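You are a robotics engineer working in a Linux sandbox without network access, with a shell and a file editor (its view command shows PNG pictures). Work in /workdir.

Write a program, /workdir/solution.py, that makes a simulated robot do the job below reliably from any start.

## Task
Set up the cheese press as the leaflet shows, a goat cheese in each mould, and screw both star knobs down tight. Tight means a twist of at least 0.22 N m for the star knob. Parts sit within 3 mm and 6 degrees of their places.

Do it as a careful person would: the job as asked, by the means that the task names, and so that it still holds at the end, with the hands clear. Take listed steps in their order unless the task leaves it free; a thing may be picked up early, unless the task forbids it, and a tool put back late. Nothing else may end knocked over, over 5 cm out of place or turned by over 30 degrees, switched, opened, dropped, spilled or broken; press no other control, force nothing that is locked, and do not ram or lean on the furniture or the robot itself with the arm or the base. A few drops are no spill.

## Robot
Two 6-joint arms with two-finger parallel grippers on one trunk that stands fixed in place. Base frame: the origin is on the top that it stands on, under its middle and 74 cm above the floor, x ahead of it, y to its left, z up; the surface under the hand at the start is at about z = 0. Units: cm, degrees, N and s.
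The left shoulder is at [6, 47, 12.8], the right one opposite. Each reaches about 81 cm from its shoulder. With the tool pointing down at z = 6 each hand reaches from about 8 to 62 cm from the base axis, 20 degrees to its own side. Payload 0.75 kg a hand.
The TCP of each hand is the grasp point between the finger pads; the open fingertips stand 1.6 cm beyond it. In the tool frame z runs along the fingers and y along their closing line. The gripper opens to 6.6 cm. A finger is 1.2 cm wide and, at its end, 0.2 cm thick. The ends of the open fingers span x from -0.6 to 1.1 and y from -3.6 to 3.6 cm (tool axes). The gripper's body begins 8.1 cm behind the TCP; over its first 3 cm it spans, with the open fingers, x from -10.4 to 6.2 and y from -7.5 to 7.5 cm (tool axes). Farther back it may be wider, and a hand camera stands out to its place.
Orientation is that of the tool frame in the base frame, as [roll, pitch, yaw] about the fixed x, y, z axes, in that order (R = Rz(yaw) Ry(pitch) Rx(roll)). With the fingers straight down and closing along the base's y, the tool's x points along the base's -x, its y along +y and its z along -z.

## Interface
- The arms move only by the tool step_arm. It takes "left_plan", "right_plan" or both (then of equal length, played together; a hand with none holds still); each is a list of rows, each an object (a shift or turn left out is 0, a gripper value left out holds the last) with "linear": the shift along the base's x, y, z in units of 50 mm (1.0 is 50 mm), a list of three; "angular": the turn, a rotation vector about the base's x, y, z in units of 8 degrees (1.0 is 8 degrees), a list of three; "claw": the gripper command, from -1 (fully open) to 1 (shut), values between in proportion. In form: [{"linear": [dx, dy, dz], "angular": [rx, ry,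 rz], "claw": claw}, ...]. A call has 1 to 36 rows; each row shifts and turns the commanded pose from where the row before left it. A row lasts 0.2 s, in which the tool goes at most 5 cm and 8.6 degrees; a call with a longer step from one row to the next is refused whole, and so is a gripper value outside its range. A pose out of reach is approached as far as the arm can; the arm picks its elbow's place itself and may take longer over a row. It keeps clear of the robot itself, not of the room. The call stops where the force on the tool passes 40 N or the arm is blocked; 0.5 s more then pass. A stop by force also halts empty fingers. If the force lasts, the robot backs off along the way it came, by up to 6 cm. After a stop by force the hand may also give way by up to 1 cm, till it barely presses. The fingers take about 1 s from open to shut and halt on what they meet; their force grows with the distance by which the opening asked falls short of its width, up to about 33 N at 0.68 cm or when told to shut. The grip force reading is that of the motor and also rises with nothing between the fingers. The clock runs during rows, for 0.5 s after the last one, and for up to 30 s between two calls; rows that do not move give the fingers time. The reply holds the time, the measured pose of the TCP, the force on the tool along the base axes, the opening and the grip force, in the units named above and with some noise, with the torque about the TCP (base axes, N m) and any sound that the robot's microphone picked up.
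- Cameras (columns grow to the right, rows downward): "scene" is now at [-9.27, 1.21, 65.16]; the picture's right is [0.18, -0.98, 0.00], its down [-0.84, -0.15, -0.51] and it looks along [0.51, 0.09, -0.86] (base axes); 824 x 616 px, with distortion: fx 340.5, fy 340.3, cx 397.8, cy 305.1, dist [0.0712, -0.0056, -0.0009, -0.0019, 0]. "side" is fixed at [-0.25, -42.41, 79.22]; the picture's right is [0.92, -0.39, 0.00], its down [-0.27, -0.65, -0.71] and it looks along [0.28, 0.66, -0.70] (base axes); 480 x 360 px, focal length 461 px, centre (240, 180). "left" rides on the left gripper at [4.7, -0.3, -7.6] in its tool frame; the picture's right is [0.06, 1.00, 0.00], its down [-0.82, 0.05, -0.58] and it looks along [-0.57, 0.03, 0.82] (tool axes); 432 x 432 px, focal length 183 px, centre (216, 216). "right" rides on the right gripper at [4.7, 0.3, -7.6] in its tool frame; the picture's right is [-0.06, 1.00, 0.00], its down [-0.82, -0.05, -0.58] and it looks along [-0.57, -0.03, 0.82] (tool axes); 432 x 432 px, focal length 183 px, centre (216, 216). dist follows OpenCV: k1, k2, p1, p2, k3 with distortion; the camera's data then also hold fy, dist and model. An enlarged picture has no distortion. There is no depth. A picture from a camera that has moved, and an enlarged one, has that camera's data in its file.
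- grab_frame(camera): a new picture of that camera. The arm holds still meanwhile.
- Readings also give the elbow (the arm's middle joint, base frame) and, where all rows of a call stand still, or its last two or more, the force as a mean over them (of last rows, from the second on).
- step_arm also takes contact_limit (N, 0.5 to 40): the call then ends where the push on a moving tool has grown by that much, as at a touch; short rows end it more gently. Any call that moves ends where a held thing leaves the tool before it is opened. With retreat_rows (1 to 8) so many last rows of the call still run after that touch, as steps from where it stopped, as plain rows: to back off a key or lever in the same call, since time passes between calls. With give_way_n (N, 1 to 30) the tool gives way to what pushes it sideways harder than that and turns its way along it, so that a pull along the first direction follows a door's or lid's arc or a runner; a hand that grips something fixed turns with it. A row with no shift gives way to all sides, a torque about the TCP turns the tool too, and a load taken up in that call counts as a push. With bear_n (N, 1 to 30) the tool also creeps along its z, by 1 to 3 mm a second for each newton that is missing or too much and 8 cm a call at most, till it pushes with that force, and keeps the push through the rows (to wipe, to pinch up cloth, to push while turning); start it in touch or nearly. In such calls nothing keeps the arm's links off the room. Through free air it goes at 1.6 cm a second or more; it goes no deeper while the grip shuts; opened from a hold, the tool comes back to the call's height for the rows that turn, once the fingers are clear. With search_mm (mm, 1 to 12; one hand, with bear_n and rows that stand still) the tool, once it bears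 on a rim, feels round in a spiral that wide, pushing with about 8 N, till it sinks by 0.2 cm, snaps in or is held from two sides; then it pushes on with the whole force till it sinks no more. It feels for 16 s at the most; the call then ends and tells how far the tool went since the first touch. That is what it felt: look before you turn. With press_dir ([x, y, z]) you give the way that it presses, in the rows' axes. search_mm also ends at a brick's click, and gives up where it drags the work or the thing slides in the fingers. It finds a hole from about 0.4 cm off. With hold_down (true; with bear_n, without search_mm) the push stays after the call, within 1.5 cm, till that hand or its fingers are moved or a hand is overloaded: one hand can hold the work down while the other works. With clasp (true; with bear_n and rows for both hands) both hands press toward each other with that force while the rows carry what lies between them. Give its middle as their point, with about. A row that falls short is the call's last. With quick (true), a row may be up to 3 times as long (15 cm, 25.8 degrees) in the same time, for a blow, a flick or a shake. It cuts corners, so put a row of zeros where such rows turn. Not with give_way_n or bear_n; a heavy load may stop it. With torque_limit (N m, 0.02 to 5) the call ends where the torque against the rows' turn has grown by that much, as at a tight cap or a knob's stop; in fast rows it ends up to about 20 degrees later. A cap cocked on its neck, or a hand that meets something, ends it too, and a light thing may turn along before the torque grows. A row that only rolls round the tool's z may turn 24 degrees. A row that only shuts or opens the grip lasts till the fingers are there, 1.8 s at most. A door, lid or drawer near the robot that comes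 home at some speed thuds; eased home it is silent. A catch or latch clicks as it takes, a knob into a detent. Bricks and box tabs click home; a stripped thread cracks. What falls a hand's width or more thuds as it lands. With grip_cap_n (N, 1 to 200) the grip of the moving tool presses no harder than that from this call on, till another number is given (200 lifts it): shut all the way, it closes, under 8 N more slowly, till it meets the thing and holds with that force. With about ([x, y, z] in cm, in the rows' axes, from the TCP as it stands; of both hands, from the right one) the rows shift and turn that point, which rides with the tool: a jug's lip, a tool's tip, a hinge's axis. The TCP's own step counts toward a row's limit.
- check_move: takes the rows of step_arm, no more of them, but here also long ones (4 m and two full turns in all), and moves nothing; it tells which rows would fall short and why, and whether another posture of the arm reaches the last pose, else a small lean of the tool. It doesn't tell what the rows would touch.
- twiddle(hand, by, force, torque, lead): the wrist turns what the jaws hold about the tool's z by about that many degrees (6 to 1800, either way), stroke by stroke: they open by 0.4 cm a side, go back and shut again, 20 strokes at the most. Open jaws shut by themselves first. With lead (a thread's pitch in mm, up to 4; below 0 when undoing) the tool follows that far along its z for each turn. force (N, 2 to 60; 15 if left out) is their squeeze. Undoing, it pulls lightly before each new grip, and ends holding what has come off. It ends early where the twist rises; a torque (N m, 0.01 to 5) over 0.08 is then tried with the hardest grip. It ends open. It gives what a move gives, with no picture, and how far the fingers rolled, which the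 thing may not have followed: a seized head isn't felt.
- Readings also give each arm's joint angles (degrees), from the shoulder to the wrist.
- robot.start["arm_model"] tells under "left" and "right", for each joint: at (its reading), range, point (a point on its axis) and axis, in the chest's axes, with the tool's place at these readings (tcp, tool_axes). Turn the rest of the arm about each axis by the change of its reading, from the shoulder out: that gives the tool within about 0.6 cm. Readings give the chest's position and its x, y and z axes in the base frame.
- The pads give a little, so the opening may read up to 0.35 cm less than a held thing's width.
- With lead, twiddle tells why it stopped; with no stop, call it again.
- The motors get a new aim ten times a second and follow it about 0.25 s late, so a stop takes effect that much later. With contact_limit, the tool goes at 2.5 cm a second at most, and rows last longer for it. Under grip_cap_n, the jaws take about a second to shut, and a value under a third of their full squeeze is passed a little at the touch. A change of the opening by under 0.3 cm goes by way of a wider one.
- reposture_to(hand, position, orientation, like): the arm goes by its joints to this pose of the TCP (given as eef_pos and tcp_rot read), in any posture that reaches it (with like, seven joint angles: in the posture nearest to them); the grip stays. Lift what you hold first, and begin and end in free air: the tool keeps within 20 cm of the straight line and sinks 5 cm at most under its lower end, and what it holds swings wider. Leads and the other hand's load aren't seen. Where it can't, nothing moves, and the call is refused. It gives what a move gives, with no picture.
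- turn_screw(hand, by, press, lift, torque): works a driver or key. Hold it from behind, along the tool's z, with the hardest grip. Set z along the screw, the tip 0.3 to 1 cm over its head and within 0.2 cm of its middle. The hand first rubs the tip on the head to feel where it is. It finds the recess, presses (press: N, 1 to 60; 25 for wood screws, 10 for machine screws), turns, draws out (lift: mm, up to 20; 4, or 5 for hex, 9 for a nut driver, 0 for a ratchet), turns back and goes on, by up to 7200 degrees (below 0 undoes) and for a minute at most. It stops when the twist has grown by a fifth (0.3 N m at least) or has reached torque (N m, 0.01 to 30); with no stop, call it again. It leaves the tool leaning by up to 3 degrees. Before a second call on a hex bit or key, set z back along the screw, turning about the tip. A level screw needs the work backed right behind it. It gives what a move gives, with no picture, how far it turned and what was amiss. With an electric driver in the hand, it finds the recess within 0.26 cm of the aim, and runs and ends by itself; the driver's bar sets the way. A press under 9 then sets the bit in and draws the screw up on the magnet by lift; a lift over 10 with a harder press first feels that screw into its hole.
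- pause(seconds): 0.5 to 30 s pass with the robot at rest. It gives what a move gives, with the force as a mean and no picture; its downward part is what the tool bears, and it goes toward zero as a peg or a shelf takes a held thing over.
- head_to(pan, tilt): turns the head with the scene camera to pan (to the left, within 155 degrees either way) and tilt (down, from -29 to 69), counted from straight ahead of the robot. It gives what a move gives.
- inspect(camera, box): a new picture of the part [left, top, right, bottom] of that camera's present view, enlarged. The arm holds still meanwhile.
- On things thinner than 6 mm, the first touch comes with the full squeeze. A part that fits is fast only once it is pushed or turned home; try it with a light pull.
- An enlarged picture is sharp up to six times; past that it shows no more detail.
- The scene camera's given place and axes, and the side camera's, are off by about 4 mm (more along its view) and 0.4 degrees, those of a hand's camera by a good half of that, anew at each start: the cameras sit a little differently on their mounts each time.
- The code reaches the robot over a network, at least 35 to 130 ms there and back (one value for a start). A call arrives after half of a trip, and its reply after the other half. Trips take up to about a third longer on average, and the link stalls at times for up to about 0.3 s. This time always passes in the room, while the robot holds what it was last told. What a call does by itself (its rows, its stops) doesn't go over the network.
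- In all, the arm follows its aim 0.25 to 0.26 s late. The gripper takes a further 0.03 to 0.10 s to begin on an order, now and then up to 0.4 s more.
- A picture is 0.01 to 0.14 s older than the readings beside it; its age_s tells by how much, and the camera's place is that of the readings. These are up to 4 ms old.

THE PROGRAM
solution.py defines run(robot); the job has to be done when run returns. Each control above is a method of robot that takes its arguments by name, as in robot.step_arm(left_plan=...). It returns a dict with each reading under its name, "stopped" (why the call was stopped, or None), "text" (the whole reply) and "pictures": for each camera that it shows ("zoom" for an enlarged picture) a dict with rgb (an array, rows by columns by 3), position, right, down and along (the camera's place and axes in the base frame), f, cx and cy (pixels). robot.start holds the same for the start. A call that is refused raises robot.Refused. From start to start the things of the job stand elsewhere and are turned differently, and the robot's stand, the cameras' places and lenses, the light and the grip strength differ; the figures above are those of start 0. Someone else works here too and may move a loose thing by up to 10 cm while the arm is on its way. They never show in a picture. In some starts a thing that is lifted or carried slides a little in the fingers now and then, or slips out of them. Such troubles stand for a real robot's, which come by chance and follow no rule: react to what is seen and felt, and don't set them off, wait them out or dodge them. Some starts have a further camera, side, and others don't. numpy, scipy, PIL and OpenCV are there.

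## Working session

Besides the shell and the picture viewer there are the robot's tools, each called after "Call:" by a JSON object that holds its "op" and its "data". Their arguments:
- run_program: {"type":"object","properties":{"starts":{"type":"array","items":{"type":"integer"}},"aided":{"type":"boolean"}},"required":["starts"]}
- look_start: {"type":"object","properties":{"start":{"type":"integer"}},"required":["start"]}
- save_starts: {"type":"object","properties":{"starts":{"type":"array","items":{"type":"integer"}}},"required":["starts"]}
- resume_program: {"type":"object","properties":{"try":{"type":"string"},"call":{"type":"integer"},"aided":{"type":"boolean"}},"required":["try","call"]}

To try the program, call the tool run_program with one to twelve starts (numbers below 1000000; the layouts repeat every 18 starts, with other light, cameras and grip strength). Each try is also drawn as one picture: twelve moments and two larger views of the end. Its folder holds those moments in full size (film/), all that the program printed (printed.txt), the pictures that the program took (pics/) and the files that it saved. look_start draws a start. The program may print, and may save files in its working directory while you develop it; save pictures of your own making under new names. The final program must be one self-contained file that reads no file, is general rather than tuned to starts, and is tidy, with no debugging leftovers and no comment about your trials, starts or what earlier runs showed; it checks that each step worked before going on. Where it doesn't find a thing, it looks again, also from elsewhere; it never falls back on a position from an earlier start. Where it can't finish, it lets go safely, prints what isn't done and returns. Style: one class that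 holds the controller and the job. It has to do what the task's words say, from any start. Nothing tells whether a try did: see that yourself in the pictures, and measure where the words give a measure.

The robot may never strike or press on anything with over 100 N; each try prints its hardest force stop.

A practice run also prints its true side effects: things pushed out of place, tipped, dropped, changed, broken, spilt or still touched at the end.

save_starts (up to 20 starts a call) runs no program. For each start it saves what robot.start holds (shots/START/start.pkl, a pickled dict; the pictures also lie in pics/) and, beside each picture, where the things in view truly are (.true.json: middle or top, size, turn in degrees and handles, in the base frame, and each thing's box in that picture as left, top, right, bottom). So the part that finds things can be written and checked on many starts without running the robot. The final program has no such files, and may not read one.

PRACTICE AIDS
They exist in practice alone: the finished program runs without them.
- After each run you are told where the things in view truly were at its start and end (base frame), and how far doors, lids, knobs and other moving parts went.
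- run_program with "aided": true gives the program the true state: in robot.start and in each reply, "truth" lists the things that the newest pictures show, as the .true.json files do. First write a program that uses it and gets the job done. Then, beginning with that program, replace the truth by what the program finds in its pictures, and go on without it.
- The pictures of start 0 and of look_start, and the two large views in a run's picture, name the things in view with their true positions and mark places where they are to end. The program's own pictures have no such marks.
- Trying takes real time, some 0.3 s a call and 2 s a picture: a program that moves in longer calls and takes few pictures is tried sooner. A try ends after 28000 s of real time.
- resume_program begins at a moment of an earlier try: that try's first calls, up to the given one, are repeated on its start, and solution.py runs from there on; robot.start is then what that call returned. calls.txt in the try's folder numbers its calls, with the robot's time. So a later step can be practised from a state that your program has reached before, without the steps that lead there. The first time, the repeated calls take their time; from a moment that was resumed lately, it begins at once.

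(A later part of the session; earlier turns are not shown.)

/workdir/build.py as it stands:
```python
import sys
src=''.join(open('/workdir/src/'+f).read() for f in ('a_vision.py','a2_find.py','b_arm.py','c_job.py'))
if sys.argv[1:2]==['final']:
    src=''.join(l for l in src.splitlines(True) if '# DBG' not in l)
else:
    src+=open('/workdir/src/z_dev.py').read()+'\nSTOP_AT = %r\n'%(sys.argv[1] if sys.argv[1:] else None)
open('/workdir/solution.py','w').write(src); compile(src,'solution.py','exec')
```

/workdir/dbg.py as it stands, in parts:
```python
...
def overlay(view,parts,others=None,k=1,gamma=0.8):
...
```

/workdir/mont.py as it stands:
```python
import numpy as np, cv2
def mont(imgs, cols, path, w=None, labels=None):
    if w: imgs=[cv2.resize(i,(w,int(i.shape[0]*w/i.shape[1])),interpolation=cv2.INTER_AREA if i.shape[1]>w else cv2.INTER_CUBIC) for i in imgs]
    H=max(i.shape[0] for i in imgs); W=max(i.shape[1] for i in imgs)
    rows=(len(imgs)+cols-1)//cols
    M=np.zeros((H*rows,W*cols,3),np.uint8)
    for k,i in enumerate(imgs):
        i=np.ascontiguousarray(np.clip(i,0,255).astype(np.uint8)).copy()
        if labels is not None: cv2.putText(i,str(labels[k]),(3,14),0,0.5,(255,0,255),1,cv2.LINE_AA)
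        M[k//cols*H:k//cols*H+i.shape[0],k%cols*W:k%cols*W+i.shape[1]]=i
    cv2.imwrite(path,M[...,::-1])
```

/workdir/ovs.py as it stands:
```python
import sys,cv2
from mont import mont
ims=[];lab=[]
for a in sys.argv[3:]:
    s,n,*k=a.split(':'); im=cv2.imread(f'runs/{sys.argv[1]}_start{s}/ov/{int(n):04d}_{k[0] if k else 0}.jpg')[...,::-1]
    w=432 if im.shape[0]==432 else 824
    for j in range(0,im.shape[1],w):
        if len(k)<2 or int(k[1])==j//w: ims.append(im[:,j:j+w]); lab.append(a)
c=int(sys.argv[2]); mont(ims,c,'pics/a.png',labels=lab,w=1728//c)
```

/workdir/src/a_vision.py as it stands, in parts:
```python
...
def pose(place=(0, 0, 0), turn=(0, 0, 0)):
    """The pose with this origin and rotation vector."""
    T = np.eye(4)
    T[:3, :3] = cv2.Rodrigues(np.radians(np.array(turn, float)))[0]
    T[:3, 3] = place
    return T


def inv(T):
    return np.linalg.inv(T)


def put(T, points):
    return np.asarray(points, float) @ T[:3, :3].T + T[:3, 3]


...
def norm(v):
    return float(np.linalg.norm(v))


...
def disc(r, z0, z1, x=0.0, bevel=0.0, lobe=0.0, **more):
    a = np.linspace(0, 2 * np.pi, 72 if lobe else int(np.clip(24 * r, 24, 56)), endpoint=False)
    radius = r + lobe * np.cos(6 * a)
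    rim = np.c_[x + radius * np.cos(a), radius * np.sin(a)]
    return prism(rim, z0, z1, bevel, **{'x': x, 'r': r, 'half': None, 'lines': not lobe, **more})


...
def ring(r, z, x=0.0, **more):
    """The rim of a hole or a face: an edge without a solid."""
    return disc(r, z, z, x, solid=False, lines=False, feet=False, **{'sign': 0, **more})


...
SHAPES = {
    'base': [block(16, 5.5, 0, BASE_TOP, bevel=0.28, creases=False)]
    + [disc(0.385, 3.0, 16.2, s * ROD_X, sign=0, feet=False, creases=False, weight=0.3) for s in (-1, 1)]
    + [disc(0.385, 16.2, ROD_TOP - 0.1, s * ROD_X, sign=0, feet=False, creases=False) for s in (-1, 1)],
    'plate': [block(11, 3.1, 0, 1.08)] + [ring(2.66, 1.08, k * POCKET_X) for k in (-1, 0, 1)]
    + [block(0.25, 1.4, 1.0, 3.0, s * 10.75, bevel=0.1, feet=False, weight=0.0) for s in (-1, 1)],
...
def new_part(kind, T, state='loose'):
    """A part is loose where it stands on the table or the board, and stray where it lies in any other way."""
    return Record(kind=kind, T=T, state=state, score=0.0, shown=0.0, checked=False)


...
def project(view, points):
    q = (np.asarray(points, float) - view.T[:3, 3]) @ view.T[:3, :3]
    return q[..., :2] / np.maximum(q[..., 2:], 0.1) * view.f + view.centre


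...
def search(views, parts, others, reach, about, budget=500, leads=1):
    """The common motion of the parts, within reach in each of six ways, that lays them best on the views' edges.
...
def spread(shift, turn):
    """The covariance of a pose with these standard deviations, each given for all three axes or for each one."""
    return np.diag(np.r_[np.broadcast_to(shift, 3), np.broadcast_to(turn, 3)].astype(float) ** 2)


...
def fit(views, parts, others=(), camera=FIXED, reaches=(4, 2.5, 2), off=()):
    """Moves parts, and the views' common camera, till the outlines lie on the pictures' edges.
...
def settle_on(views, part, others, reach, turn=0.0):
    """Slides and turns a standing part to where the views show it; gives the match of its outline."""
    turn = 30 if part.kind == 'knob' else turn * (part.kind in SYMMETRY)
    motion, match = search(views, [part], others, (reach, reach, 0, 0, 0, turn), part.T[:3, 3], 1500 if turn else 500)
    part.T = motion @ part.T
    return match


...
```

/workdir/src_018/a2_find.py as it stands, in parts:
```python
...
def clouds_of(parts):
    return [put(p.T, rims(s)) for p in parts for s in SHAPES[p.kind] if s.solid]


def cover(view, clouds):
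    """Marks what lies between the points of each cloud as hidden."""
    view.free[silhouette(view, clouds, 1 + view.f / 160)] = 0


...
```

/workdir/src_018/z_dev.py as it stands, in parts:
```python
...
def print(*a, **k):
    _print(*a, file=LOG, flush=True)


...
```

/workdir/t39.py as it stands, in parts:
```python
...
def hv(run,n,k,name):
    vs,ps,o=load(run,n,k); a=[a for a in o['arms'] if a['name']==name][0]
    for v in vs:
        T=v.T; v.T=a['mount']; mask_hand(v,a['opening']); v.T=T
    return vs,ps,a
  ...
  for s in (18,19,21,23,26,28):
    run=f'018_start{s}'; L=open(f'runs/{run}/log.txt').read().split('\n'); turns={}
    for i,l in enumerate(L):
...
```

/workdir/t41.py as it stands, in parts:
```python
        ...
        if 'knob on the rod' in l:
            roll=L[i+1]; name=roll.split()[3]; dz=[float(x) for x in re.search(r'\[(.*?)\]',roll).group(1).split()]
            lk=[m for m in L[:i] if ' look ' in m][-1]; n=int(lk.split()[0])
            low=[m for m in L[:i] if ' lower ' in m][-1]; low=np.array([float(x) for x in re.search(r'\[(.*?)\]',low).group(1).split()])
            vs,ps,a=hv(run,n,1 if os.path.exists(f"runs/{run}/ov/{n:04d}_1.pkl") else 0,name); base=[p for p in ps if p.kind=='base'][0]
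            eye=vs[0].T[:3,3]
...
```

```bash
cd /workdir && for s in 18 22 24 27 32; do echo == $s; grep -n -B12 -A3 'knob on the rod' runs/018_start$s/log.txt | grep -v steer | head -18 | cut -c1-220; done
```

```text
== 18
689- 894  852   gripped knob 3.58 17.8
690- 897  853     in hand [ 0.08 -0.01 -0.09  0.01 -0.23 -0.04] 0.96 76
691- 899  859     in hand [-0.02 -0.01  0.08  0.11  0.77 -0.12] 0.86 36
692- 899  859    look right [ 0.05  0.08  0.04 -0.43  0.16  0.18] [0.67] col:0.91 col:0.64 mou:1.00 mou:1.00 bar:0.30 pla:0.54 bas:0.94
694- 901  859     in hand [ 0.04  0.   -0.07  0.07 -0.08 -0.02] 0.87 76
695- 901  859    look right [-0.01 -0.01  0.03 -0.02  0.01 -0.05] [0.7] col:0.95 col:0.54 fol:0.08 mou:1.00 mou:1.00 bar:0.29 pla:0.71 bas:0.88
697- 905  863       lower 0.38 [ 0.01  0.08  0.18  0.17 -0.04 -0.07] [2.4, 5.8, 3.8]
698- 906  864       lower 0.38 [ 0.01 -0.   -0.11  0.09  0.03 -0.17] [5.0, 12.1, 3.7]
699- 907  865       lower 0.19 [ 0.03 -0.01 -0.13  0.11 -0.11 -0.17] [3.7, 6.3, 4.8]
700- 908  866       lower 0.00 [ 0.03 -0.01  0.07  0.11 -0.11 -0.17] [0.6, -1.9, 5.3]
701: 908  866   knob on the rod, left 0.07
702- 909  872     roll right by 329 to 164.5 [ 0.04 -0.01 -0.13] [ 0.   -0.01 -1.  ] [-1.9, -4.6, 0.0] [0.16, -0.09, 0.05] 3.58
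703- 911  876     roll right by -296 to -131.2 [-0.11  0.09 -0.25] [-0.   -0.01 -1.  ] [-1.5, -3.6, -1.5] [0.12, -0.14, 0.02] 5.17
704- 913  876    look right [ 0.05  0.09  0.18 -0.28  0.04  0.2 ] [0.62] [0.09 0.07 0.   0.   0.   0.14] *kno:0.86 col:1.00 col:0.43 spr:0.81 mou:1.00 mou:1.00 mou:1.00 bar:0.60 pla:0.66 bas:0.62
--
722- 939  917   gripped knob 3.58 18.3
723- 942  918     in hand [ 0.11  0.01 -0.12  0.01 -0.17  0.05] 0.99 76
724- 944  924     in hand [-0.01 -0.    0.06  0.04  1.05 -0.09] 0.57 37
== 22
717- 940  898   gripped knob 3.59 18.7
718- 943  899     in hand [ 0.08 -0.01  0.13 -0.11  0.23  0.17] 0.98 82
719- 945  906     in hand [-0.02 -0.01  0.06  0.02  0.27 -0.  ] 0.9 39
720- 945  906    look right [ 0.16  0.09 -0.35 -0.23  0.52  0.01] [0.64] col:1.00 col:0.74 mou:1.00 bar:0.20 pla:0.98 bas:0.78
722- 948  907     in hand [ 0.01 -0.   -0.04  0.04 -0.38 -0.06] 0.84 82
723- 948  907    look right [ 0.    0.02 -0.03 -0.07 -0.04  0.07] [0.75] col:0.75 col:0.84 mou:1.00 bar:0.30 pla:1.00 bas:0.79
725- 951  910       lower 0.43 [-0.01 -0.08 -0.25 -0.13  0.01 -0.27] [1.8, 4.2, 1.1]
726- 952  911       lower 0.22 [-0.01 -0.06  0.   -0.05 -0.04 -0.27] [-2.8, -8.5, -3.3]
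727- 953  912       lower 0.00 [-0.05 -0.07  0.03 -0.11  0.01  0.12] [-0.2, 2.1, 3.1]
728: 953  912   knob on the rod, left 0.03
729- 954  918     roll right by 330 to 164.2 [-0.15  0.09 -0.01] [-0.01 -0.   -1.  ] [-0.1, 1.9, 5.9] [-0.25, 0.07, 0.02] 3.59
730- 956  922     roll right by -297 to -131.5 [ 0.12 -0.04 -0.14] [-0.01 -0.   -1.  ] [-0.3, -0.8, 1.3] [0.13, 0.02, -0.01] 5.17
731- 958  922    look right [-0.   -0.1   0.13  0.26  0.28 -0.01] [0.66] [0.09 0.07 0.   0.   0.   5.56] *kno:0.08 col:0.70 col:0.72 spr:0.06 mou:1.00 mou:1.00 bar:0.65 pla:0.99 bas:0.76
== 24
715- 908  936   gripped knob 3.58 18.3
716- 911  938     in hand [ 0.24 -0.01  0.11 -0.02  0.42  0.  ] 0.99 76
717- 913  944     in hand [-0.02 -0.01  0.05  0.04  0.18 -0.03] 0.86 37
718- 913  944    look right [ 0.09  0.07 -0.15 -0.32  0.64  0.19] [0.71] pla:1.00 col:0.82 col:0.91 mou:1.00 bar:0.33 bas:0.81
720- 916  946     in hand [ 0.04  0.   -0.06  0.09  0.21 -0.04] 0.84 75
721- 916  946    look right [ 0.01  0.01 -0.   -0.09  0.01  0.07] [0.78] pla:1.00 col:0.93 col:0.76 mou:1.00 bar:0.27 bas:0.79
723- 919  949       lower 0.39 [-0.   -0.04  0.    0.04  0.09  0.01] [2.1, 7.9, 3.3]
724- 920  950       lower 0.19 [ 0.08 -0.01  0.03  0.16 -0.1   0.03] [0.4, 2.5, 8.1]
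725- 921  951       lower 0.00 [ 0.07  0.    0.23  0.07 -0.05 -0.07] [-0.6, -5.3, 5.4]
726- 922  952       lower 0.00 [ 0.07  0.01  0.23  0.16 -0.11 -0.17] [1.2, 0.9, 14.6]
727: 923  953   knob on the rod, left 0.23
728- 924  959     roll right by 329 to 164.8 [-0.28  0.18 -0.01] [-0.   -0.01 -1.  ] [0.2, 0.9, 4.6] [-0.03, -0.1, 0.03] 3.58
729- 926  963     roll right by -297 to -131.7 [ 0.03 -0.17 -0.33] [-0.01 -0.02 -1.  ] [-1.1, -5.7, -2.2] [0.19, 0.03, 0.02] 5.18
730- 928  963    look right [-0.02 -0.04  0.13  0.07 -0.14  0.12] [0.56] [ 0.05  0.03  0.    0.    0.   11.94] *kno:0.06 pla:0.93 col:0.96 col:0.19 spr:0.45 mou:1.00 mou:1.00 bar:0.67 bas:0.78
== 27
695- 926  863   gripped knob 3.57 18.3
696- 929  864     in hand [ 0.09 -0.02  0.12  0.16  0.19 -0.11] 0.75 77
697- 931  870     in hand [ 0.04 -0.01 -0.01  0.13 -0.23 -0.1 ] 0.87 38
698- 931  870    look right [ 0.17  0.11 -0.14 -0.16  0.5   0.3 ] [0.7] col:0.91 col:0.90 fol:0.00 mou:1.00 bar:0.34 pla:0.83 bas:0.74
700- 934  871     in hand [ 0.05  0.   -0.09  0.07 -0.16 -0.03] 0.85 75
701- 934  871    look right [ 0.01  0.03 -0.06 -0.03  0.02  0.01] [0.69] col:0.83 col:0.73 fol:0.00 mou:0.94 bar:0.30 pla:0.85 bas:0.74
703- 940  877       lower 0.46 [-0.02  0.04  0.23  0.09  0.08  0.15] [2.6, 8.9, 3.3]
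704- 941  878       lower 0.46 [-0.03  0.01 -0.02  0.01  0.13  0.16] [3.2, 9.0, 3.1]
705- 942  878       lower 0.23 [-0.03  0.03 -0.15  0.16  0.14 -0.3 ] [4.2, 11.5, 5.1]
706- 943  879       lower 0.00 [-0.05  0.04  0.07  0.1  -0.3  -0.1 ] [2.5, 7.0, 7.7]
707: 943  879   knob on the rod, left 0.07
708- 944  885     roll right by 329 to 164.5 [-0.24 -0.23  0.01] [ 0.01  0.   -1.  ] [-0.9, -0.9, 1.8] [-0.14, 0.07, 0.01] 3.57
709- 946  889     roll right by -297 to -131.9 [ 0.11 -0.1  -0.12] [ 0.01  0.   -1.  ] [-1.1, -3.6, -1.1] [0.26, 0.02, 0.01] 5.18
710- 948  889    look right [ 0.12 -0.08  0.11  0.2   0.18  0.22] [0.56] [ 0.11 -0.05  0.    0.    0.    6.43] *kno:0.09 col:0.73 col:0.94 fol:0.00 mou:1.00 mou:1.00 bar:0.49 pla:0.78 bas:0.54
--
763-1024  980   gripped knob 3.57 17.6
764-1027  981     in hand [ 0.05 -0.02 -0.24  0.02 -0.35 -0.01] 0.96 77
765-1029  987     in hand [-0.02 -0.01  0.08  0.05  0.48 -0.05] 0.84 37
== 32
801-1074 1028   gripped knob 3.59 17.0
802-1077 1030     in hand [-0.1  -0.01 -0.   -0.03  0.21 -0.05] 0.97 86
803-1079 1036     in hand [-0.04 -0.    0.06  0.06 -0.16 -0.06] 0.85 40
804-1079 1036    look right [ 0.1   0.07 -0.2  -0.54  0.25  0.07] [0.72] col:0.96 col:0.78 mou:1.00 bar:0.24 pla:1.00 bas:0.96
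806-1083 1038     in hand [ 0.01 -0.   -0.04  0.02 -0.61 -0.04] 0.85 85
807-1083 1038    look right [ 0.04  0.07 -0.05 -0.16  0.11  0.02] [0.73] col:0.74 col:0.79 fol:0.08 mou:1.00 bar:0.25 pla:0.96 bas:0.93
809-1087 1042       lower 0.38 [-0.03 -0.04 -0.16  0.07  0.08  0.05] [2.1, 3.1, 3.4]
810-1088 1043       lower 0.19 [-0.08 -0.   -0.03 -0.14  0.14  0.05] [-3.4, -6.2, -3.2]
811-1089 1044       lower 0.00 [-0.07 -0.01  0.02  0.02 -0.   -0.22] [2.8, 6.8, 6.3]
812:1089 1044   knob on the rod, left 0.02
813-1090 1050     roll right by 329 to 164.6 [ 0.18 -0.12 -0.01] [ 0.01  0.01 -1.  ] [2.3, 6.3, 3.4] [-0.21, 0.06, 0.03] 3.59
814-1092 1054     roll right by -297 to -131.2 [ 0.   -0.18  0.03] [ 0.01  0.   -1.  ] [-0.9, -1.0, -0.3] [-0.2, 0.11, 0.0] 5.18
815-1094 1054    look right [-0.01 -0.1   0.25  0.32  0.15 -0.22] [0.62] [-0.17  0.18  0.    0.    0.    0.43] *kno:0.07 mou:1.00 col:0.96 col:0.42 spr:1.00 mou:1.00 mou:1.00 bar:0.54 pla:0.90 bas:0.79
```

```bash
cd /workdir && python3 ovs.py 018 4 18:901:1:1 22:948:1:1 24:916:1:1 27:934:1:1 32:1083:1:1 18:901:1:0 24:916:1:0 27:934:1:0; ls runs/018_start18/ov | sed -n '/090/p'
```

```text
0901_0.jpg
0901_0.pkl
0901_1.jpg
0901_1.pkl
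```

View /workdir/pics/a.png

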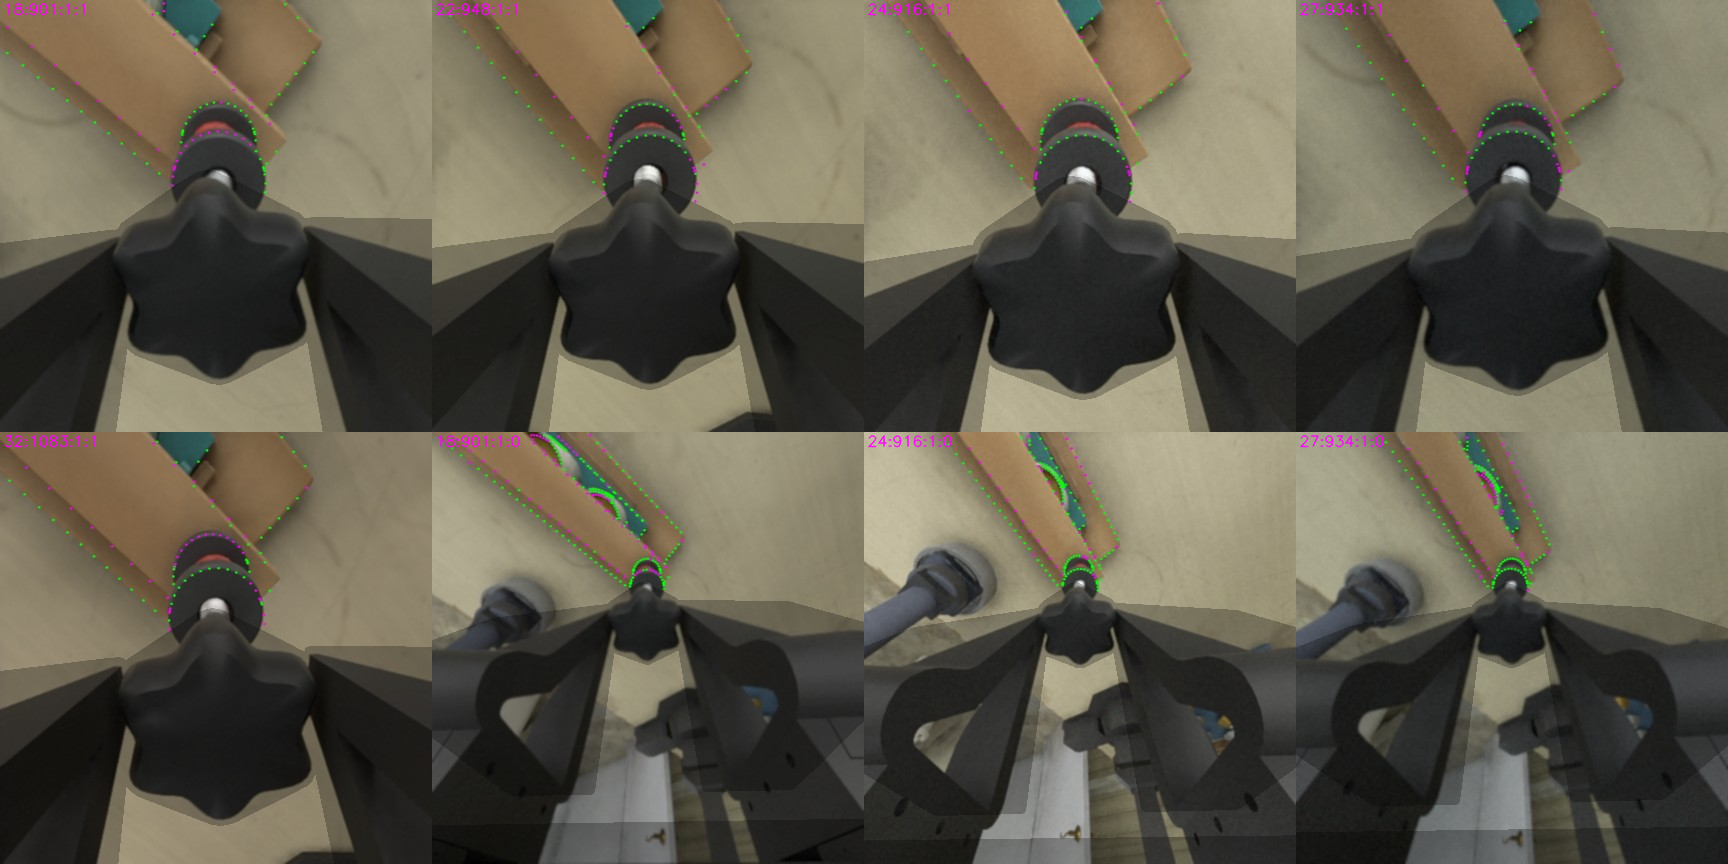

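```bash
cd /workdir && cat exp1.py; for d in runs/019_start*; do echo == $d; grep -h 'TRIAL' $d/log.txt | head -8 | cut -c1-200; done | head -90
```

```text
def experiment(self):
    self.slots = [self.slots[0]] + self.slots[-2:]
    self.find_press()
    right = min(self.slots[1:], key=lambda s: seat_of(s)[1, 3]); left = max(self.slots[1:], key=lambda s: seat_of(s)[1, 3])
    self.slots = [self.slots[0], right]
    fine = True
    for _ in range(7):
        fine = self.attempt(self.advance, not fine)


def trials(self, arm, slot):
    import random
    seat = seat_of(slot)
    def foot():
        return (true_pose(arm) @ inv(arm.grip))[:3, 3] - seat[:3, 3]
    def rollby(by):
        axis = chain(arm, arm.q + arm.lead - play_of(arm, arm.q)[1])[1][5]
        by = -np.sign(axis[2]) * by
        n = int(abs(by) / 15) + 1
        return self.step(arm, [{'angular': (axis * by / n / 8).tolist()}] * n, torque_limit=0.3)
    offers = [(0, 0)] + [(r * np.cos(a), r * np.sin(a)) for r, a0, n in ((0.15, 0, 4), (0.3, 0, 8), (0.45, 0, 4)) for a in a0 + np.arange(n) * 2 * np.pi / n] + [(0, 0)]
    self.rise(arm, 1)
    yaw = straight_yaw(arm, seat[:3, 3]) + 120
    for k, offer in enumerate(offers):
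        def at(z):
            return pose(seat[:3, 3] + (0, 0, z), (0, 0, yaw)) @ pose((-offer[0], offer[1], 0))
        if k % 6 == 0:
            self.steer(arm, at(3.3) @ arm.grip, 0.12)
            self.look(arm, aim=put(seat, (0, 0, 1.5)))
            seat = seat_of(slot)
        self.steer(arm, at(0.45) @ arm.grip, 0.05)
        R = true_pose(arm)[:3, :3]
        f = lambda d: np.r_[(R.T @ np.r_[d[:2], 0])[:2], d[2]]
        self.lower(arm, at(-1.0) @ arm.grip, 0.2)
        p0 = foot()
        self.hand_views(arm, put(seat, (0, 0, 0)))
        ds = []
        for by in (40, 160):
            free = rollby(by)
            ds.append(f(foot() - p0))
        p1 = foot()
        self.rise(arm, 0.3)
        up = foot()[2] - p1[2]
        force = self.robot.last[arm.name + '_contact_force']
        self.rise(arm, -0.2) if up < 0.12 else None
        rollby(-200 - 40 * (up < 0.12))
        p2 = foot()
        self.rise(arm, 0.8)
        self.log('TRIAL', arm.name, np.array(offer), 'at', f(p0), 'moved', *ds, free, 'pull %.2f' % up, force[2], 'back %.2f' % (p2[2] - p0[2]), 'off %.2f' % (foot()[2] - p2[2]))
        self.look_in_hand(arm, middle_of(arm.held))
    raise SystemExit


CheesePress.work, CheesePress.start_thread = experiment, trials
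== runs/019_start18
 113  125 TRIAL right [0 0] at [0.03 0.02 0.01] moved [0.19 0.07 0.02] [ 0.18  0.06 -0.01] True pull 0.10 -1.9 back 0.01 off 0.44
 133  144 TRIAL right [0.15 0.  ] at [ 0.25  0.04 -0.1 ] moved [0.15 0.11 0.01] [0.07 0.05 0.02] True pull 0.02 -5.1 back 0.02 off 0.59
 154  165 TRIAL right [0.   0.15] at [ 0.07  0.24 -0.29] moved [ 0.04  0.07 -0.03] [-0.1  -0.01 -0.16] True pull 0.00 -3.5 back -0.25 off 0.53
 172  183 TRIAL right [-0.15  0.  ] at [-0.15 -0.07 -0.08] moved [ 0.02 -0.06  0.  ] [-0.07 -0.17  0.  ] True pull 0.08 -4.5 back -0.01 off 0.51
 192  203 TRIAL right [-0.   -0.15] at [-0.03 -0.12 -0.06] moved [ 0.09 -0.04  0.01] [ 0.01 -0.05  0.03] True pull 0.06 -4.3 back 0.04 off 0.73
 210  220 TRIAL right [0.3 0. ] at [ 0.33 -0.04 -0.05] moved [0.09 0.04 0.01] [ 0.16  0.06 -0.01] True pull 0.10 -4.9 back 0.00 off 0.68
 232  242 TRIAL right [0.21 0.21] at [ 0.35  0.25 -0.24] moved [ 0.1   0.07 -0.01] [-0.19  0.02 -0.19] True pull 0.03 -8.8 back -0.30 off 0.78
 250  259 TRIAL right [0.  0.3] at [ 0.01  0.28 -0.04] moved [-0.04  0.01 -0.02] [-0.4  -0.18  0.03] True pull 0.01 -4.4 back -0.51 off 1.02
== runs/019_start19
 108  131 TRIAL right [0 0] at [ 0.06 -0.02 -0.08] moved [0.15 0.16 0.01] [0.15 0.07 0.02] True pull -0.01 -5.1 back 0.02 off 0.60
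 132  154 TRIAL right [0.15 0.  ] at [ 0.24 -0.02 -0.13] moved [ 0.1  -0.01  0.  ] [ 0.21 -0.04  0.05] True pull 0.01 -3.9 back 0.04 off 0.81
 151  172 TRIAL right [0.   0.15] at [ 0.06  0.06 -0.09] moved [ 0.07  0.09 -0.01] [ 0.1   0.16 -0.01] True pull 0.03 -4.9 back -0.32 off 0.69
 177  195 TRIAL right [-0.15  0.  ] at [-0.07  0.02 -0.37] moved [ 0.06 -0.2  -0.03] [ 0.35  0.11 -0.16] True pull 0.09 -6.2 back -0.09 off 0.73
 195  213 TRIAL right [-0.   -0.15] at [ 0.1  -0.12 -0.27] moved [-0.06  0.1  -0.  ] [-0.46 -0.04  0.07] True pull 0.21 -3.3 back 0.33 off 0.50
 217  233 TRIAL right [0.3 0. ] at [ 0.49  0.   -0.41] moved [-0.01  0.12 -0.02] [-0.03  0.33 -0.51] True pull 0.36 -5.8 back 0.44 off 0.83
 245  258 TRIAL right [0.21 0.21] at [ 0.42  0.13 -0.43] moved [-0.02  0.19 -0.11] [-0.76  0.18  0.08] True pull 0.25 -4.4 back 0.35 off 0.46
 264  275 TRIAL right [0.  0.3] at [ 0.11  0.23 -0.43] moved [-0.01  0.07 -0.07] [-0.53 -0.14 -0.08] True pull 0.16 -4.2 back 0.34 off 0.53
== runs/019_start21
 109  130 TRIAL right [0 0] at [ 0.01  0.   -0.03] moved [0.09 0.01 0.  ] [ 0.09 -0.15 -0.01] True pull 0.12 -5.4 back 0.11 off 0.30
 128  147 TRIAL right [0.15 0.  ] at [ 0.16 -0.02 -0.03] moved [0.12 0.13 0.02] [-0.04  0.03  0.01] True pull 0.06 -5.6 back -0.01 off 0.79
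 147  166 TRIAL right [0.   0.15] at [ 0.06  0.07 -0.03] moved [ 0.07  0.13 -0.  ] [-0.29  0.08 -0.24] True pull 0.10 -10.6 back -0.26 off 1.23
 167  186 TRIAL right [-0.15  0.  ] at [-0.15  0.06 -0.37] moved [-0.02  0.05 -0.02] [-0.2  -0.02 -0.08] True pull 0.04 -7.0 back -0.04 off 0.58
 192  210 TRIAL right [-0.   -0.15] at [-0.02 -0.14 -0.03] moved [0.02 0.02 0.01] [-0.17 -0.12  0.  ] True pull 0.00 -1.1 back 0.01 off 0.58
 210  228 TRIAL right [0.3 0. ] at [ 0.38 -0.06 -0.07] moved [0.12 0.14 0.  ] [-0.14 -0.    0.04] True pull 0.20 -4.9 back 0.31 off 0.55
 233  248 TRIAL right [0.21 0.21] at [ 0.18  0.18 -0.1 ] moved [0.01 0.1  0.01] [-0.43  0.12  0.01] True pull 0.18 -5.9 back 0.36 off 0.44
 251  265 TRIAL right [0.  0.3] at [-0.02  0.28 -0.09] moved [ 0.12 -0.01  0.01] [ 0.01 -0.15  0.02] True pull 0.03 -4.2 back -0.21 off 0.69
== runs/019_start22
 106  130 TRIAL right [0 0] at [ 0.   -0.05  0.02] moved [0.15 0.08 0.03] [0.08 0.23 0.03] True pull 0.12 -5.3 back 0.02 off 0.81
 125  148 TRIAL right [0.15 0.  ] at [ 0.15 -0.08  0.01] moved [0.13 0.   0.  ] [0.24 0.05 0.02] True pull 0.18 -3.8 back 0.37 off 0.38
 143  165 TRIAL right [0.   0.15] at [-0.01  0.28 -0.26] moved [ 0.07  0.07 -0.  ] [-0.1  -0.04 -0.05] True pull 0.16 -9.7 back 0.22 off 0.57
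 161  182 TRIAL right [-0.15  0.  ] at [-0.14 -0.01  0.05] moved [ 0.05  0.08 -0.  ] [-0.12  0.03 -0.03] True pull 0.19 -4.9 back 0.46 off 0.51
 178  198 TRIAL right [-0.   -0.15] at [ 0.02 -0.28  0.03] moved [0.08 0.09 0.02] [ 0.05 -0.02  0.01] True pull 0.10 -3.6 back 0.02 off 0.78
 196  216 TRIAL right [0.3 0. ] at [ 0.29 -0.02  0.02] moved [0.13 0.17 0.02] [-0.1   0.11  0.  ] True pull 0.15 -6.0 back 0.33 off 0.74
 222  239 TRIAL right [0.21 0.21] at [ 0.39  0.19 -0.08] moved [0.19 0.31 0.02] [-0.11  0.09  0.04] True pull 0.04 -5.2 back 0.04 off 0.63
 242  259 TRIAL right [0.  0.3] at [-0.03  0.35 -0.31] moved [-0.01  0.08 -0.03] [-0.2   0.   -0.16] True pull 0.03 -8.8 back -0.15 off 0.84
== runs/019_start23
 103  120 TRIAL right [0 0] at [ 0.09 -0.    0.2 ] moved [0.03 0.08 0.01] [-0.14  0.02  0.  ] True pull 0.35 -4.5 back 0.42 off 0.85
 122  137 TRIAL right [0.15 0.  ] at [ 0.08 -0.06  0.2 ] moved [ 0.02  0.12 -0.01] [-0.18  0.17  0.01] True pull 0.28 -5.5 back 0.40 off 0.86
 139  152 TRIAL right [0.   0.15] at [0.05 0.11 0.18] moved [-0.18 -0.05 -0.29] [-0.39 -0.13 -0.34] True pull 0.20 -8.9 back 0.11 off 0.87
 157  168 TRIAL right [-0.15  0.  ] at [-0.15 -0.05  0.2 ] moved [0.02 0.11 0.  ] [0.07 0.1  0.01] True pull 0.15 -4.5 back 0.40 off 0.64
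 171  181 TRIAL right [-0.   -0.15] at [ 0.01 -0.17  0.23] moved [ 0.01  0.07 -0.01] [-0.02 -0.05 -0.01] True pull 0.16 -3.5 back 0.21 off 0.56
 187  195 TRIAL right [0.3 0. ] at [0.38 0.02 0.22] moved [-0.01  0.23 -0.01] [-0.46  0.23 -0.02] True pull 0.36 -4.2 back 0.42 off 0.79
 208  212 TRIAL right [0.21 0.21] at [0.22 0.15 0.18] moved [-0.03  0.09  0.  ] [-0.59 -0.04 -0.23] True pull 0.23 -7.9 back 0.10 off 0.86
 234  241 TRIAL right [0.  0.3] at [ 0.02  0.32 -0.95] moved [-0.2  -0.07 -0.03] [-0.54 -0.41 -0.12] True pull 0.04 -3.9 back -0.06 off 0.77
== runs/019_start24
 111  147 TRIAL right [0 0] at [-0.05  0.03 -0.3 ] moved [-0.05  0.09 -0.04] [-0.22 -0.07 -0.26] True pull 0.02 -7.1 back -0.31 off 0.84
 132  169 TRIAL right [0.15 0.  ] at [ 0.18 -0.01 -0.38] moved [-0.01  0.02 -0.01] [-0.31 -0.07 -0.1 ] True pull 0.48 -0.4 back 0.36 off 0.78
 157  194 TRIAL right [0.   0.15] at [-0.1   0.02 -0.69] moved [-0.02  0.06 -0.05] [-0.12 -0.07 -0.2 ] True pull 0.01 -8.3 back -0.34 off 0.93
 180  218 TRIAL right [-0.15  0.  ] at [-0.22  0.08 -1.11] moved [-0.05  0.08 -0.05] [-0.33 -0.08 -0.15] True pull 0.23 -8.7 back 0.13 off 0.78
 203  240 TRIAL right [-0.   -0.15] at [ 0.   -0.09 -1.04] moved [-0.11  0.05 -0.  ] [-0.36 -0.11  0.04] True pull 0.39 -4.4 back 0.57 off 0.75
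 223  260 TRIAL right [0.3 0. ] at [ 0.22 -0.01 -0.98] moved [ 0.02  0.2  -0.07] [-0.04  0.2  -0.15] True pull 0.52 -4.6 back 0.59 off 0.85
 250  286 TRIAL right [0.21 0.21] at [ 0.27  0.11 -1.04] moved [ 0.02  0.11 -0.01] [-0.4   0.11 -0.13] True pull 0.41 -4.7 back 0.54 off 0.95
 274  310 TRIAL right [0.  0.3] at [-0.12  0.35 -1.24] moved [ 0.01  0.03 -0.14] [-0.17 -0.11 -0.18] True pull 0.04 -7.7 back -0.36 off 0.96
== runs/019_start25
 117  132 TRIAL right [0 0] at [ 0.04 -0.01 -0.02] moved [0.15 0.05 0.  ] [ 0.13  0.01 -0.02] True pull 0.19 -4.6 back 0.22 off 0.40
 136  150 TRIAL right [0.15 0.  ] at [ 0.16 -0.02 -0.06] moved [ 0.03  0.08 -0.01] [-0.2   0.12 -0.  ] True pull 0.21 -4.4 back 0.46 off 0.74
 159  171 TRIAL right [0.   0.15] at [-0.05  0.25 -0.38] moved [ 0.03  0.06 -0.01] [-0.15 -0.04 -0.11] True pull 0.07 -7.2 back -0.11 off 0.77
 180  191 TRIAL right [-0.15  0.  ] at [-0.07 -0.07 -0.21] moved [0.02 0.   0.  ] [-0.17 -0.02 -0.03] True pull 0.48 -4.5 back 0.50 off 0.88
 200  210 TRIAL right [-0.   -0.15] at [ 0.09 -0.13 -0.01] moved [ 0.06  0.05 -0.01] [ 0.06  0.04 -0.01] True pull 0.04 -6.1 back 0.00 off 0.90
 219  229 TRIAL right [0.3 0. ] at [ 0.31  0.06 -0.02] moved [0.05 0.03 0.  ] [-0.05 -0.03  0.  ] True pull 0.06 -5.5 back 0.01 off 0.75
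 245  253 TRIAL right [0.21 0.21] at [ 0.24  0.2  -0.01] moved [ 0.02  0.07 -0.  ] [-0.11  0.03  0.01] True pull 0.19 -5.6 back 0.41 off 0.63
 268  274 TRIAL right [0.  0.3] at [-0.02  0.22 -0.31] moved [-0.03  0.1  -0.01] [-0.27  0.01 -0.07] True pull 0.04 -9.0 back -0.00 off 0.81
== runs/019_start26
 117  142 TRIAL right [0 0] at [-0.02 -0.    0.28] moved [-0.05  0.05  0.01] [-0.28  0.01 -0.01] True pull 0.48 -5.8 back 0.95 off 0.42
 139  164 TRIAL right [0.15 0.  ] at [ 0.13 -0.08  0.18] moved [0.21 0.14 0.01] [ 0.12 -0.01  0.04] True pull 0.03 -4.1 back 0.02 off 0.77
 158  183 TRIAL right [0.   0.15] at [0.   0.16 0.15] moved [0.09 0.02 0.02] [0.08 0.01 0.02] True pull 0.09 -4.1 back 0.02 off 0.61
 181  206 TRIAL right [-0.15  0.  ] at [-0.06  0.06  0.17] moved [0.02 0.05 0.  ] [-0.19  0.09  0.01] True pull 0.32 -4.7 back 0.30 off 0.61
 200  225 TRIAL right [-0.   -0.15] at [-0.11 -0.13  0.21] moved [ 0.13  0.04 -0.  ] [0.14 0.11 0.02] True pull 0.06 -5.2 back 0.01 off 0.46
 220  246 TRIAL right [0.3 0. ] at [ 0.25 -0.04  0.2 ] moved [ 0.12  0.15 -0.  ] [0.02 0.04 0.01] True pull 0.06 -5.0 back -0.00 off 0.43
 243  268 TRIAL right [0.21 0.21] at [0.21 0.06 0.23] moved [0.16 0.17 0.02] [-0.06  0.17  0.  ] True pull 0.27 -4.5 back 0.34 off 0.42
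 261  286 TRIAL right [0.  0.3] at [-0.01  0.29  0.24] moved [0.06 0.11 0.  ] [-0.32  0.03  0.01] True pull 0.06 -4.5 back -0.30 off 0.79
== runs/019_start27
 121  136 TRIAL right [0 0] at [-0.01 -0.07 -0.11] moved [ 0.16  0.33 -0.3 ] [-0.14  0.42 -0.41] True pull 0.11 -7.9 back -0.40 off 0.65
 144  158 TRIAL right [0.15 0.  ] at [ 0.14  0.03 -0.12] moved [-0.01  0.08 -0.01] [-0.4  -0.08 -0.03] True pull 0.01 0.8 back -0.36 off 0.79
 170  182 TRIAL right [0.   0.15] at [-0.02  0.21 -0.49] moved [ 0.03 -0.16 -0.05] [-0.19  0.11 -0.1 ] True pull 0.09 -6.7 back -0.10 off 0.81
 197  207 TRIAL right [-0.15  0.  ] at [-0.15  0.01 -0.61] moved [ 0.04 -0.01 -0.  ] [ 0.4   0.55 -0.1 ] True pull 0.08 -9.1 back -0.07 off 0.81
 222  231 TRIAL right [-0.   -0.15] at [ 0.05 -0.13 -0.42] moved [-0.13  0.08 -0.1 ] [-0.35  0.16 -0.25] True pull 0.05 -11.0 back -0.20 off 0.91
 245  254 TRIAL right [0.3 0. ] at [ 0.39 -0.01 -0.43] moved [-0.02  0.15 -0.01] [-0.34  0.01 -0.27] True pull 0.04 -3.9 back -0.24 off 0.96
 272  279 TRIAL right [0.21 0.21] at [ 0.27  0.15 -0.37] moved [-0.09  0.11  0.01] [-0.64  0.02 -0.01] True pull 0.18 -4.1 back 0.29 off 0.49
 294  299 TRIAL right [0.  0.3] at [-0.06  0.3  -0.37] moved [-0.2   0.05  0.  ] [-0.92 -0.21 -0.38] True pull 0.01 -2.0 back -0.66 off 1.31
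== runs/019_start28
 105  131 TRIAL right [0 0] at [-0.02 -0.    0.1 ] moved [ 0.12  0.15 -0.03] [ 0.07  0.08 -0.01] True pull 0.26 -4.6 back 0.27 off 0.40
 123  148 TRIAL right [0.15 0.  ] at [ 0.24 -0.05  0.1 ] moved [ 0.08  0.11 -0.02] [-0.28 -0.07 -0.02] True pull 0.17 -4.7 back 0.36 off 0.51
 143  167 TRIAL right [0.   0.15] at [-0.04  0.23 -0.2 ] moved [-0.01  0.06 -0.02] [-0.16 -0.03 -0.12] True pull 0.12 -10.1 back -0.06 off 0.72
 161  185 TRIAL right [-0.15  0.  ] at [-0.09  0.02  0.05] moved [0.05 0.15 0.03] [-0.11 -0.01  0.01] True pull 0.05 -4.6 back -0.16 off 0.98
 180  204 TRIAL right [-0.   -0.15] at [ 0.08 -0.15  0.06] moved [ 0.09  0.06 -0.02] [-0.11 -0.07  0.01] True pull 0.10 -1.2 back 0.03 off 0.64
 198  222 TRIAL right [0.3 0. ] at [ 0.38 -0.02  0.03] moved [0.07 0.11 0.01] [-0.21 -0.03  0.02] True pull 0.08 -3.0 back 0.02 off 0.73
 219  242 TRIAL right [0.21 0.21] at [0.26 0.12 0.04] moved [0.02 0.13 0.  ] [-0.3  -0.03  0.03] True pull 0.29 -3.8 back 0.40 off 0.69
 236  258 TRIAL right [0.  0.3] at [0.01 0.28 0.06] moved [-0.14  0.09 -0.  ] [-0.55 -0.16  0.01] True pull 0.15 -4.2 back 0.36 off 0.65
```

```bash
cd /workdir && python3 build.py >/dev/null; cat dbg.py | head -30; cat > t42.py <<'E'
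from t39 import *
import sys
mode=sys.argv[1]
if mode=='crease': SHAPES['collar']=[disc(1.39, 0, 0.75, bevel=0.05), ring(0.45, 0.75)]
if mode=='ring': SHAPES['collar']=[disc(1.39, 0, 0.75, bevel=0.05, creases=False), ring(0.45, 0.75), ring(1.36,0.75,sign=1)]
ims=[]
for s in (18,19,21,22,23,24,26,27,28,32):
    run=f'018_start{s}'; L=open(f'runs/{run}/log.txt').read().split('\n')
    for i,l in enumerate(L):
        if 'knob on the rod' in l:
            roll=L[i+1]; name=roll.split()[3]; dz=[float(x) for x in re.search(r'\[(.*?)\]',roll).group(1).split()]
            lk=[m for m in L[:i] if ' look ' in m][-1]; n=int(lk.split()[0])
            low=[m for m in L[:i] if ' lower ' in m][-1]; low=np.array([float(x) for x in re.search(r'\[(.*?)\]',low).group(1).split()])
            vs,ps,a=hv(run,n,1 if os.path.exists(f"runs/{run}/ov/{n:04d}_1.pkl") else 0,name); base=[p for p in ps if p.kind=='base'][0]
            eye=vs[0].T[:3,3]
            rod=min(put(base.T,[(k*13.5,0,0) for k in(-1,1)]),key=lambda r:norm((r-eye)[:2]))
            top=max([p for p in ps if p.kind=='collar' and norm((p.T[:3,3]-rod)[:2])<1],key=lambda p:p.T[2,3])
            tool=vs[0].T@inv(a['mount']); R=tool[:3,:3]
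            held=new_part('knob',tool@inv(a['grip']))
            for v in vs: cover(v,clouds_of([held]))
            c=new_part('collar',pose((*rod[:2],top.T[2,3]))); oth=[p for p in ps if p is not top]+[c]
            settle_on(vs[1:],c,oth,0.3)
            fit(vs[1:],[(c,spread((.3,.3,0),0))],oth,reaches=(4,3,2))
            c2=new_part('collar',c.T); fit(vs[1:],[(c2,spread(.3,0))],oth[:-1]+[c2],reaches=(4,3,2))
            f=lambda d:(R.T@np.r_[d[:2],0])[:2]
            miss=f(c.T[:3,3]-rod)-f(low)
            print(s,name[0],'OK ' if dz[2]<-.06 else 'NO ','dz %.2f'%dz[2],'seen',f(c.T[:3,3]-rod),'%.2f'%c.score,'free',f(c2.T[:3,3]-rod),'%.2f'%(c2.T[2,3]-top.T[2,3]),'%.2f'%c2.score,'miss',miss,'%.2f'%norm(miss))
            u,v=project(vs[1],c.T[:3,3]).astype(int); ims.append(cv2.resize(overlay(vs[1],[c2])[v-70:v+70,u-70:u+70],None,fx=2,fy=2))
mont(ims,6,'pics/a.png',w=280)
E
python3 t42.py none; python3 t42.py ring;  python3 t42.py crease
```

```text
import sys; sys.path.insert(0,'/workdir/src')
import numpy as np, cv2
exec(open("/workdir/src/a_vision.py").read()); exec(open("/workdir/src/a2_find.py").read()); exec(open("/workdir/src/b_arm.py").read())
np.set_printoptions(precision=2,suppress=True,linewidth=170)
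NAMES={'press base':'base','drain plate':'plate','cheese mould':'mould','goat cheese':'cheese','follower':'follower','press bar':'bar','spring collar':'collar','spring':'spring','star knob':'knob'}
def truth_parts(things):
    return [new_part(NAMES[t['name']],pose((t['centre'][0],t['centre'][1],t['foot_top_z'][0]),(0,0,t['yaw']))) for t in things]
def overlay(view,parts,others=None,k=1,gamma=0.8):
    im=np.clip((view.rgb/255)**gamma*255,0,255).astype(np.uint8)
    im[view.free==0]//=2
    if k!=1: im=cv2.resize(im,None,fx=k,fy=k,interpolation=cv2.INTER_CUBIC)
    for p in parts:
        l=outline(view,p,parts if others is None else others)
        if not len(l.P): continue
        off,cl=nearest_edges(view,p.kind,l,2)
        for (u,v),o,c in zip((l.uv+.5)*k-.5,off,cl):
            cv2.circle(im,(int(u*16),int(v*16)),12,(0,255,0) if c>0 and abs(o)<.9 else (255,0,255),-1,cv2.LINE_AA,4)
    return im
18 r OK  dz -0.13 seen [-0.16 -0.01] 0.55 free [-0.13 -0.01] 0.13 0.59 miss [-0.17 -0.04] 0.18
18 l OK  dz -0.20 seen [-0.16  0.02] 0.76 free [-0.1   0.01] 0.29 0.88 miss [-0.24  0.02] 0.24
19 r OK  dz -0.10 seen [-0.34 -0.07] 0.57 free [-0.33 -0.07] 0.04 0.60 miss [-0.24 -0.05] 0.25
19 l OK  dz -0.13 seen [-0.16 -0.03] 0.74 free [-0.08 -0.03] 0.37 0.96 miss [-0.2  -0.04] 0.20
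21 r OK  dz -0.15 seen [-0.25 -0.08] 0.62 free [-0.23 -0.08] 0.09 0.58 miss [-0.31 -0.16] 0.35
21 l OK  dz -0.29 seen [-0.06 -0.02] 0.96 free [-0.01 -0.03] 0.25 0.88 miss [-0.05  0.13] 0.14
22 r NO  dz -0.01 seen [-0.09  0.07] 0.71 free [-0.06  0.06] 0.13 0.79 miss [-0.    0.08] 0.08
23 r OK  dz -0.14 seen [-0.37 -0.04] 0.55 free [-0.33 -0.04] 0.15 0.59 miss [-0.34 -0.03] 0.34
23 l OK  dz -0.12 seen [-0.22 -0.02] 0.67 free [-0.15 -0.01] 0.31 0.88 miss [-0.21 -0.04] 0.22
24 r NO  dz -0.01 seen [-0.19  0.05] 0.65 free [-0.19  0.05] -0.00 0.65 miss [-0.23 -0.01] 0.23
26 r OK  dz -0.15 seen [-0.32 -0.03] 0.67 free [-0.3  -0.03] 0.10 0.62 miss [-0.36  0.  ] 0.36
26 l OK  dz -0.18 seen [-0.22  0.04] 0.67 free [-0.14  0.05] 0.34 0.88 miss [-0.24  0.02] 0.24
27 r NO  dz 0.01 seen [-0.   -0.04] 0.58 free [ 0.   -0.04] 0.03 0.58 miss [-0.01  0.02] 0.02
27 r NO  dz 0.01 seen [-0.03 -0.02] 0.56 free [ 0.   -0.01] 0.13 0.62 miss [0.04 0.03] 0.05
27 r NO  dz 0.03 seen [-0.05 -0.04] 0.56 free [-0.03 -0.04] 0.06 0.60 miss [-0.05 -0.07] 0.09
28 r OK  dz -0.15 seen [-0.36  0.03] 0.62 free [-0.35  0.03] 0.08 0.62 miss [-0.35  0.02] 0.35
28 l OK  dz -0.14 seen [-0.23 -0.01] 0.87 free [-0.14 -0.05] 0.33 0.91 miss [-0.25  0.02] 0.25
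32 r NO  dz -0.01 seen [-0.1   0.03] 0.65 free [-0.07  0.04] 0.12 0.61 miss [-0.05  0.08] 0.09
18 r OK  dz -0.13 seen [0.01 0.02] 0.53 free [0.06 0.01] 0.23 0.68 miss [ 0.   -0.01] 0.01
18 l OK  dz -0.20 seen [0.01 0.  ] 0.70 free [0.03 0.  ] 0.05 0.70 miss [-0.07  0.  ] 0.07
19 r OK  dz -0.10 seen [-0.16 -0.04] 0.63 free [-0.11 -0.05] 0.25 0.74 miss [-0.06 -0.02] 0.07
19 l OK  dz -0.13 seen [-0.   -0.03] 0.64 free [ 0.03 -0.03] 0.14 0.69 miss [-0.04 -0.04] 0.06
21 r OK  dz -0.15 seen [-0.07 -0.07] 0.71 free [-0.04 -0.07] 0.12 0.73 miss [-0.12 -0.14] 0.18
21 l OK  dz -0.29 seen [-0.05 -0.02] 0.60 free [-0.01 -0.03] 0.21 0.64 miss [-0.04  0.12] 0.13
22 r NO  dz -0.01 seen [0.09 0.06] 0.63 free [0.06 0.06] -0.14 0.67 miss [0.17 0.07] 0.18
23 r OK  dz -0.14 seen [-0.2  -0.03] 0.53 free [-0.14 -0.04] 0.28 0.72 miss [-0.17 -0.01] 0.17
23 l OK  dz -0.12 seen [-0.04 -0.02] 0.70 free [-0.01 -0.03] 0.13 0.73 miss [-0.03 -0.05] 0.06
24 r NO  dz -0.01 seen [-0.01  0.06] 0.68 free [0.02 0.06] 0.13 0.64 miss [-0.05  0.  ] 0.05
26 r OK  dz -0.15 seen [-0.13  0.  ] 0.54 free [-0.06 -0.02] 0.34 0.68 miss [-0.18  0.04] 0.18
26 l OK  dz -0.18 seen [-0.04  0.04] 0.81 free [-0.01  0.04] 0.14 0.79 miss [-0.06  0.02] 0.07
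27 r NO  dz 0.01 seen [ 0.16 -0.02] 0.69 free [ 0.16 -0.02] 0.02 0.71 miss [0.15 0.04] 0.16
27 r NO  dz 0.01 seen [-0.03 -0.02] 0.37 free [-0.02 -0.02] 0.02 0.35 miss [0.04 0.03] 0.05
27 r NO  dz 0.03 seen [-0.05 -0.04] 0.37 free [-0.05 -0.04] -0.01 0.37 miss [-0.05 -0.07] 0.09
28 r OK  dz -0.15 seen [-0.17  0.04] 0.70 free [-0.13  0.03] 0.20 0.72 miss [-0.16  0.03] 0.16
28 l OK  dz -0.14 seen [-0.05 -0.05] 0.68 free [-0.03 -0.05] 0.08 0.66 miss [-0.06 -0.03] 0.07
32 r NO  dz -0.01 seen [0.07 0.02] 0.64 free [0.05 0.02] -0.11 0.69 miss [0.13 0.06] 0.14
18 r OK  dz -0.13 seen [-0.16 -0.01] 0.46 free [-0.13 -0.  ] 0.14 0.48 miss [-0.17 -0.04] 0.18
18 l OK  dz -0.20 seen [-0.11  0.02] 0.66 free [-0.04  0.01] -0.04 0.81 miss [-0.19  0.02] 0.19
19 r OK  dz -0.10 seen [-0.34 -0.07] 0.47 free [-0.32 -0.06] 0.09 0.47 miss [-0.24 -0.05] 0.25
19 l OK  dz -0.13 seen [-0.13 -0.02] 0.68 free [-0.07 -0.02] 0.24 0.74 miss [-0.17 -0.03] 0.17
21 r OK  dz -0.15 seen [ 0.01 -0.06] 0.80 free [ 0.02 -0.06] 0.04 0.80 miss [-0.05 -0.13] 0.14
21 l OK  dz -0.29 seen [-0.03 -0.02] 0.78 free [-0.01 -0.03] 0.24 0.79 miss [-0.02  0.12] 0.12
22 r NO  dz -0.01 seen [-0.09  0.07] 0.59 free [-0.05  0.06] 0.16 0.69 miss [-0.    0.08] 0.08
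23 r OK  dz -0.14 seen [-0.36 -0.04] 0.54 free [-0.34 -0.04] 0.12 0.56 miss [-0.34 -0.02] 0.34
23 l OK  dz -0.12 seen [-0.19 -0.01] 0.58 free [-0.13 -0.01] 0.18 0.65 miss [-0.17 -0.04] 0.18
24 r NO  dz -0.01 seen [-0.19  0.05] 0.57 free [-0.18  0.05] 0.01 0.56 miss [-0.23 -0.01] 0.23
26 r OK  dz -0.15 seen [-0.32 -0.03] 0.58 free [-0.29 -0.03] 0.11 0.55 miss [-0.36  0.  ] 0.36
26 l OK  dz -0.18 seen [-0.2   0.04] 0.71 free [-0.14  0.05] 0.34 0.78 miss [-0.22  0.02] 0.22
27 r NO  dz 0.01 seen [-0.   -0.04] 0.55 free [ 0.   -0.04] 0.03 0.55 miss [-0.01  0.02] 0.02
27 r NO  dz 0.01 seen [-0.03 -0.02] 0.48 free [ 0.01 -0.01] 0.16 0.56 miss [0.04 0.03] 0.05
27 r NO  dz 0.03 seen [-0.05 -0.04] 0.52 free [-0.03 -0.04] 0.06 0.54 miss [-0.05 -0.07] 0.09
28 r OK  dz -0.15 seen [-0.36  0.03] 0.52 free [-0.35  0.03] 0.08 0.52 miss [-0.35  0.02] 0.35
28 l OK  dz -0.14 seen [-0.18 -0.05] 0.62 free [-0.14 -0.05] 0.32 0.88 miss [-0.2  -0.02] 0.20
32 r NO  dz -0.01 seen [-0.1   0.03] 0.52 free [-0.07  0.04] 0.13 0.52 miss [-0.05  0.08] 0.09
```

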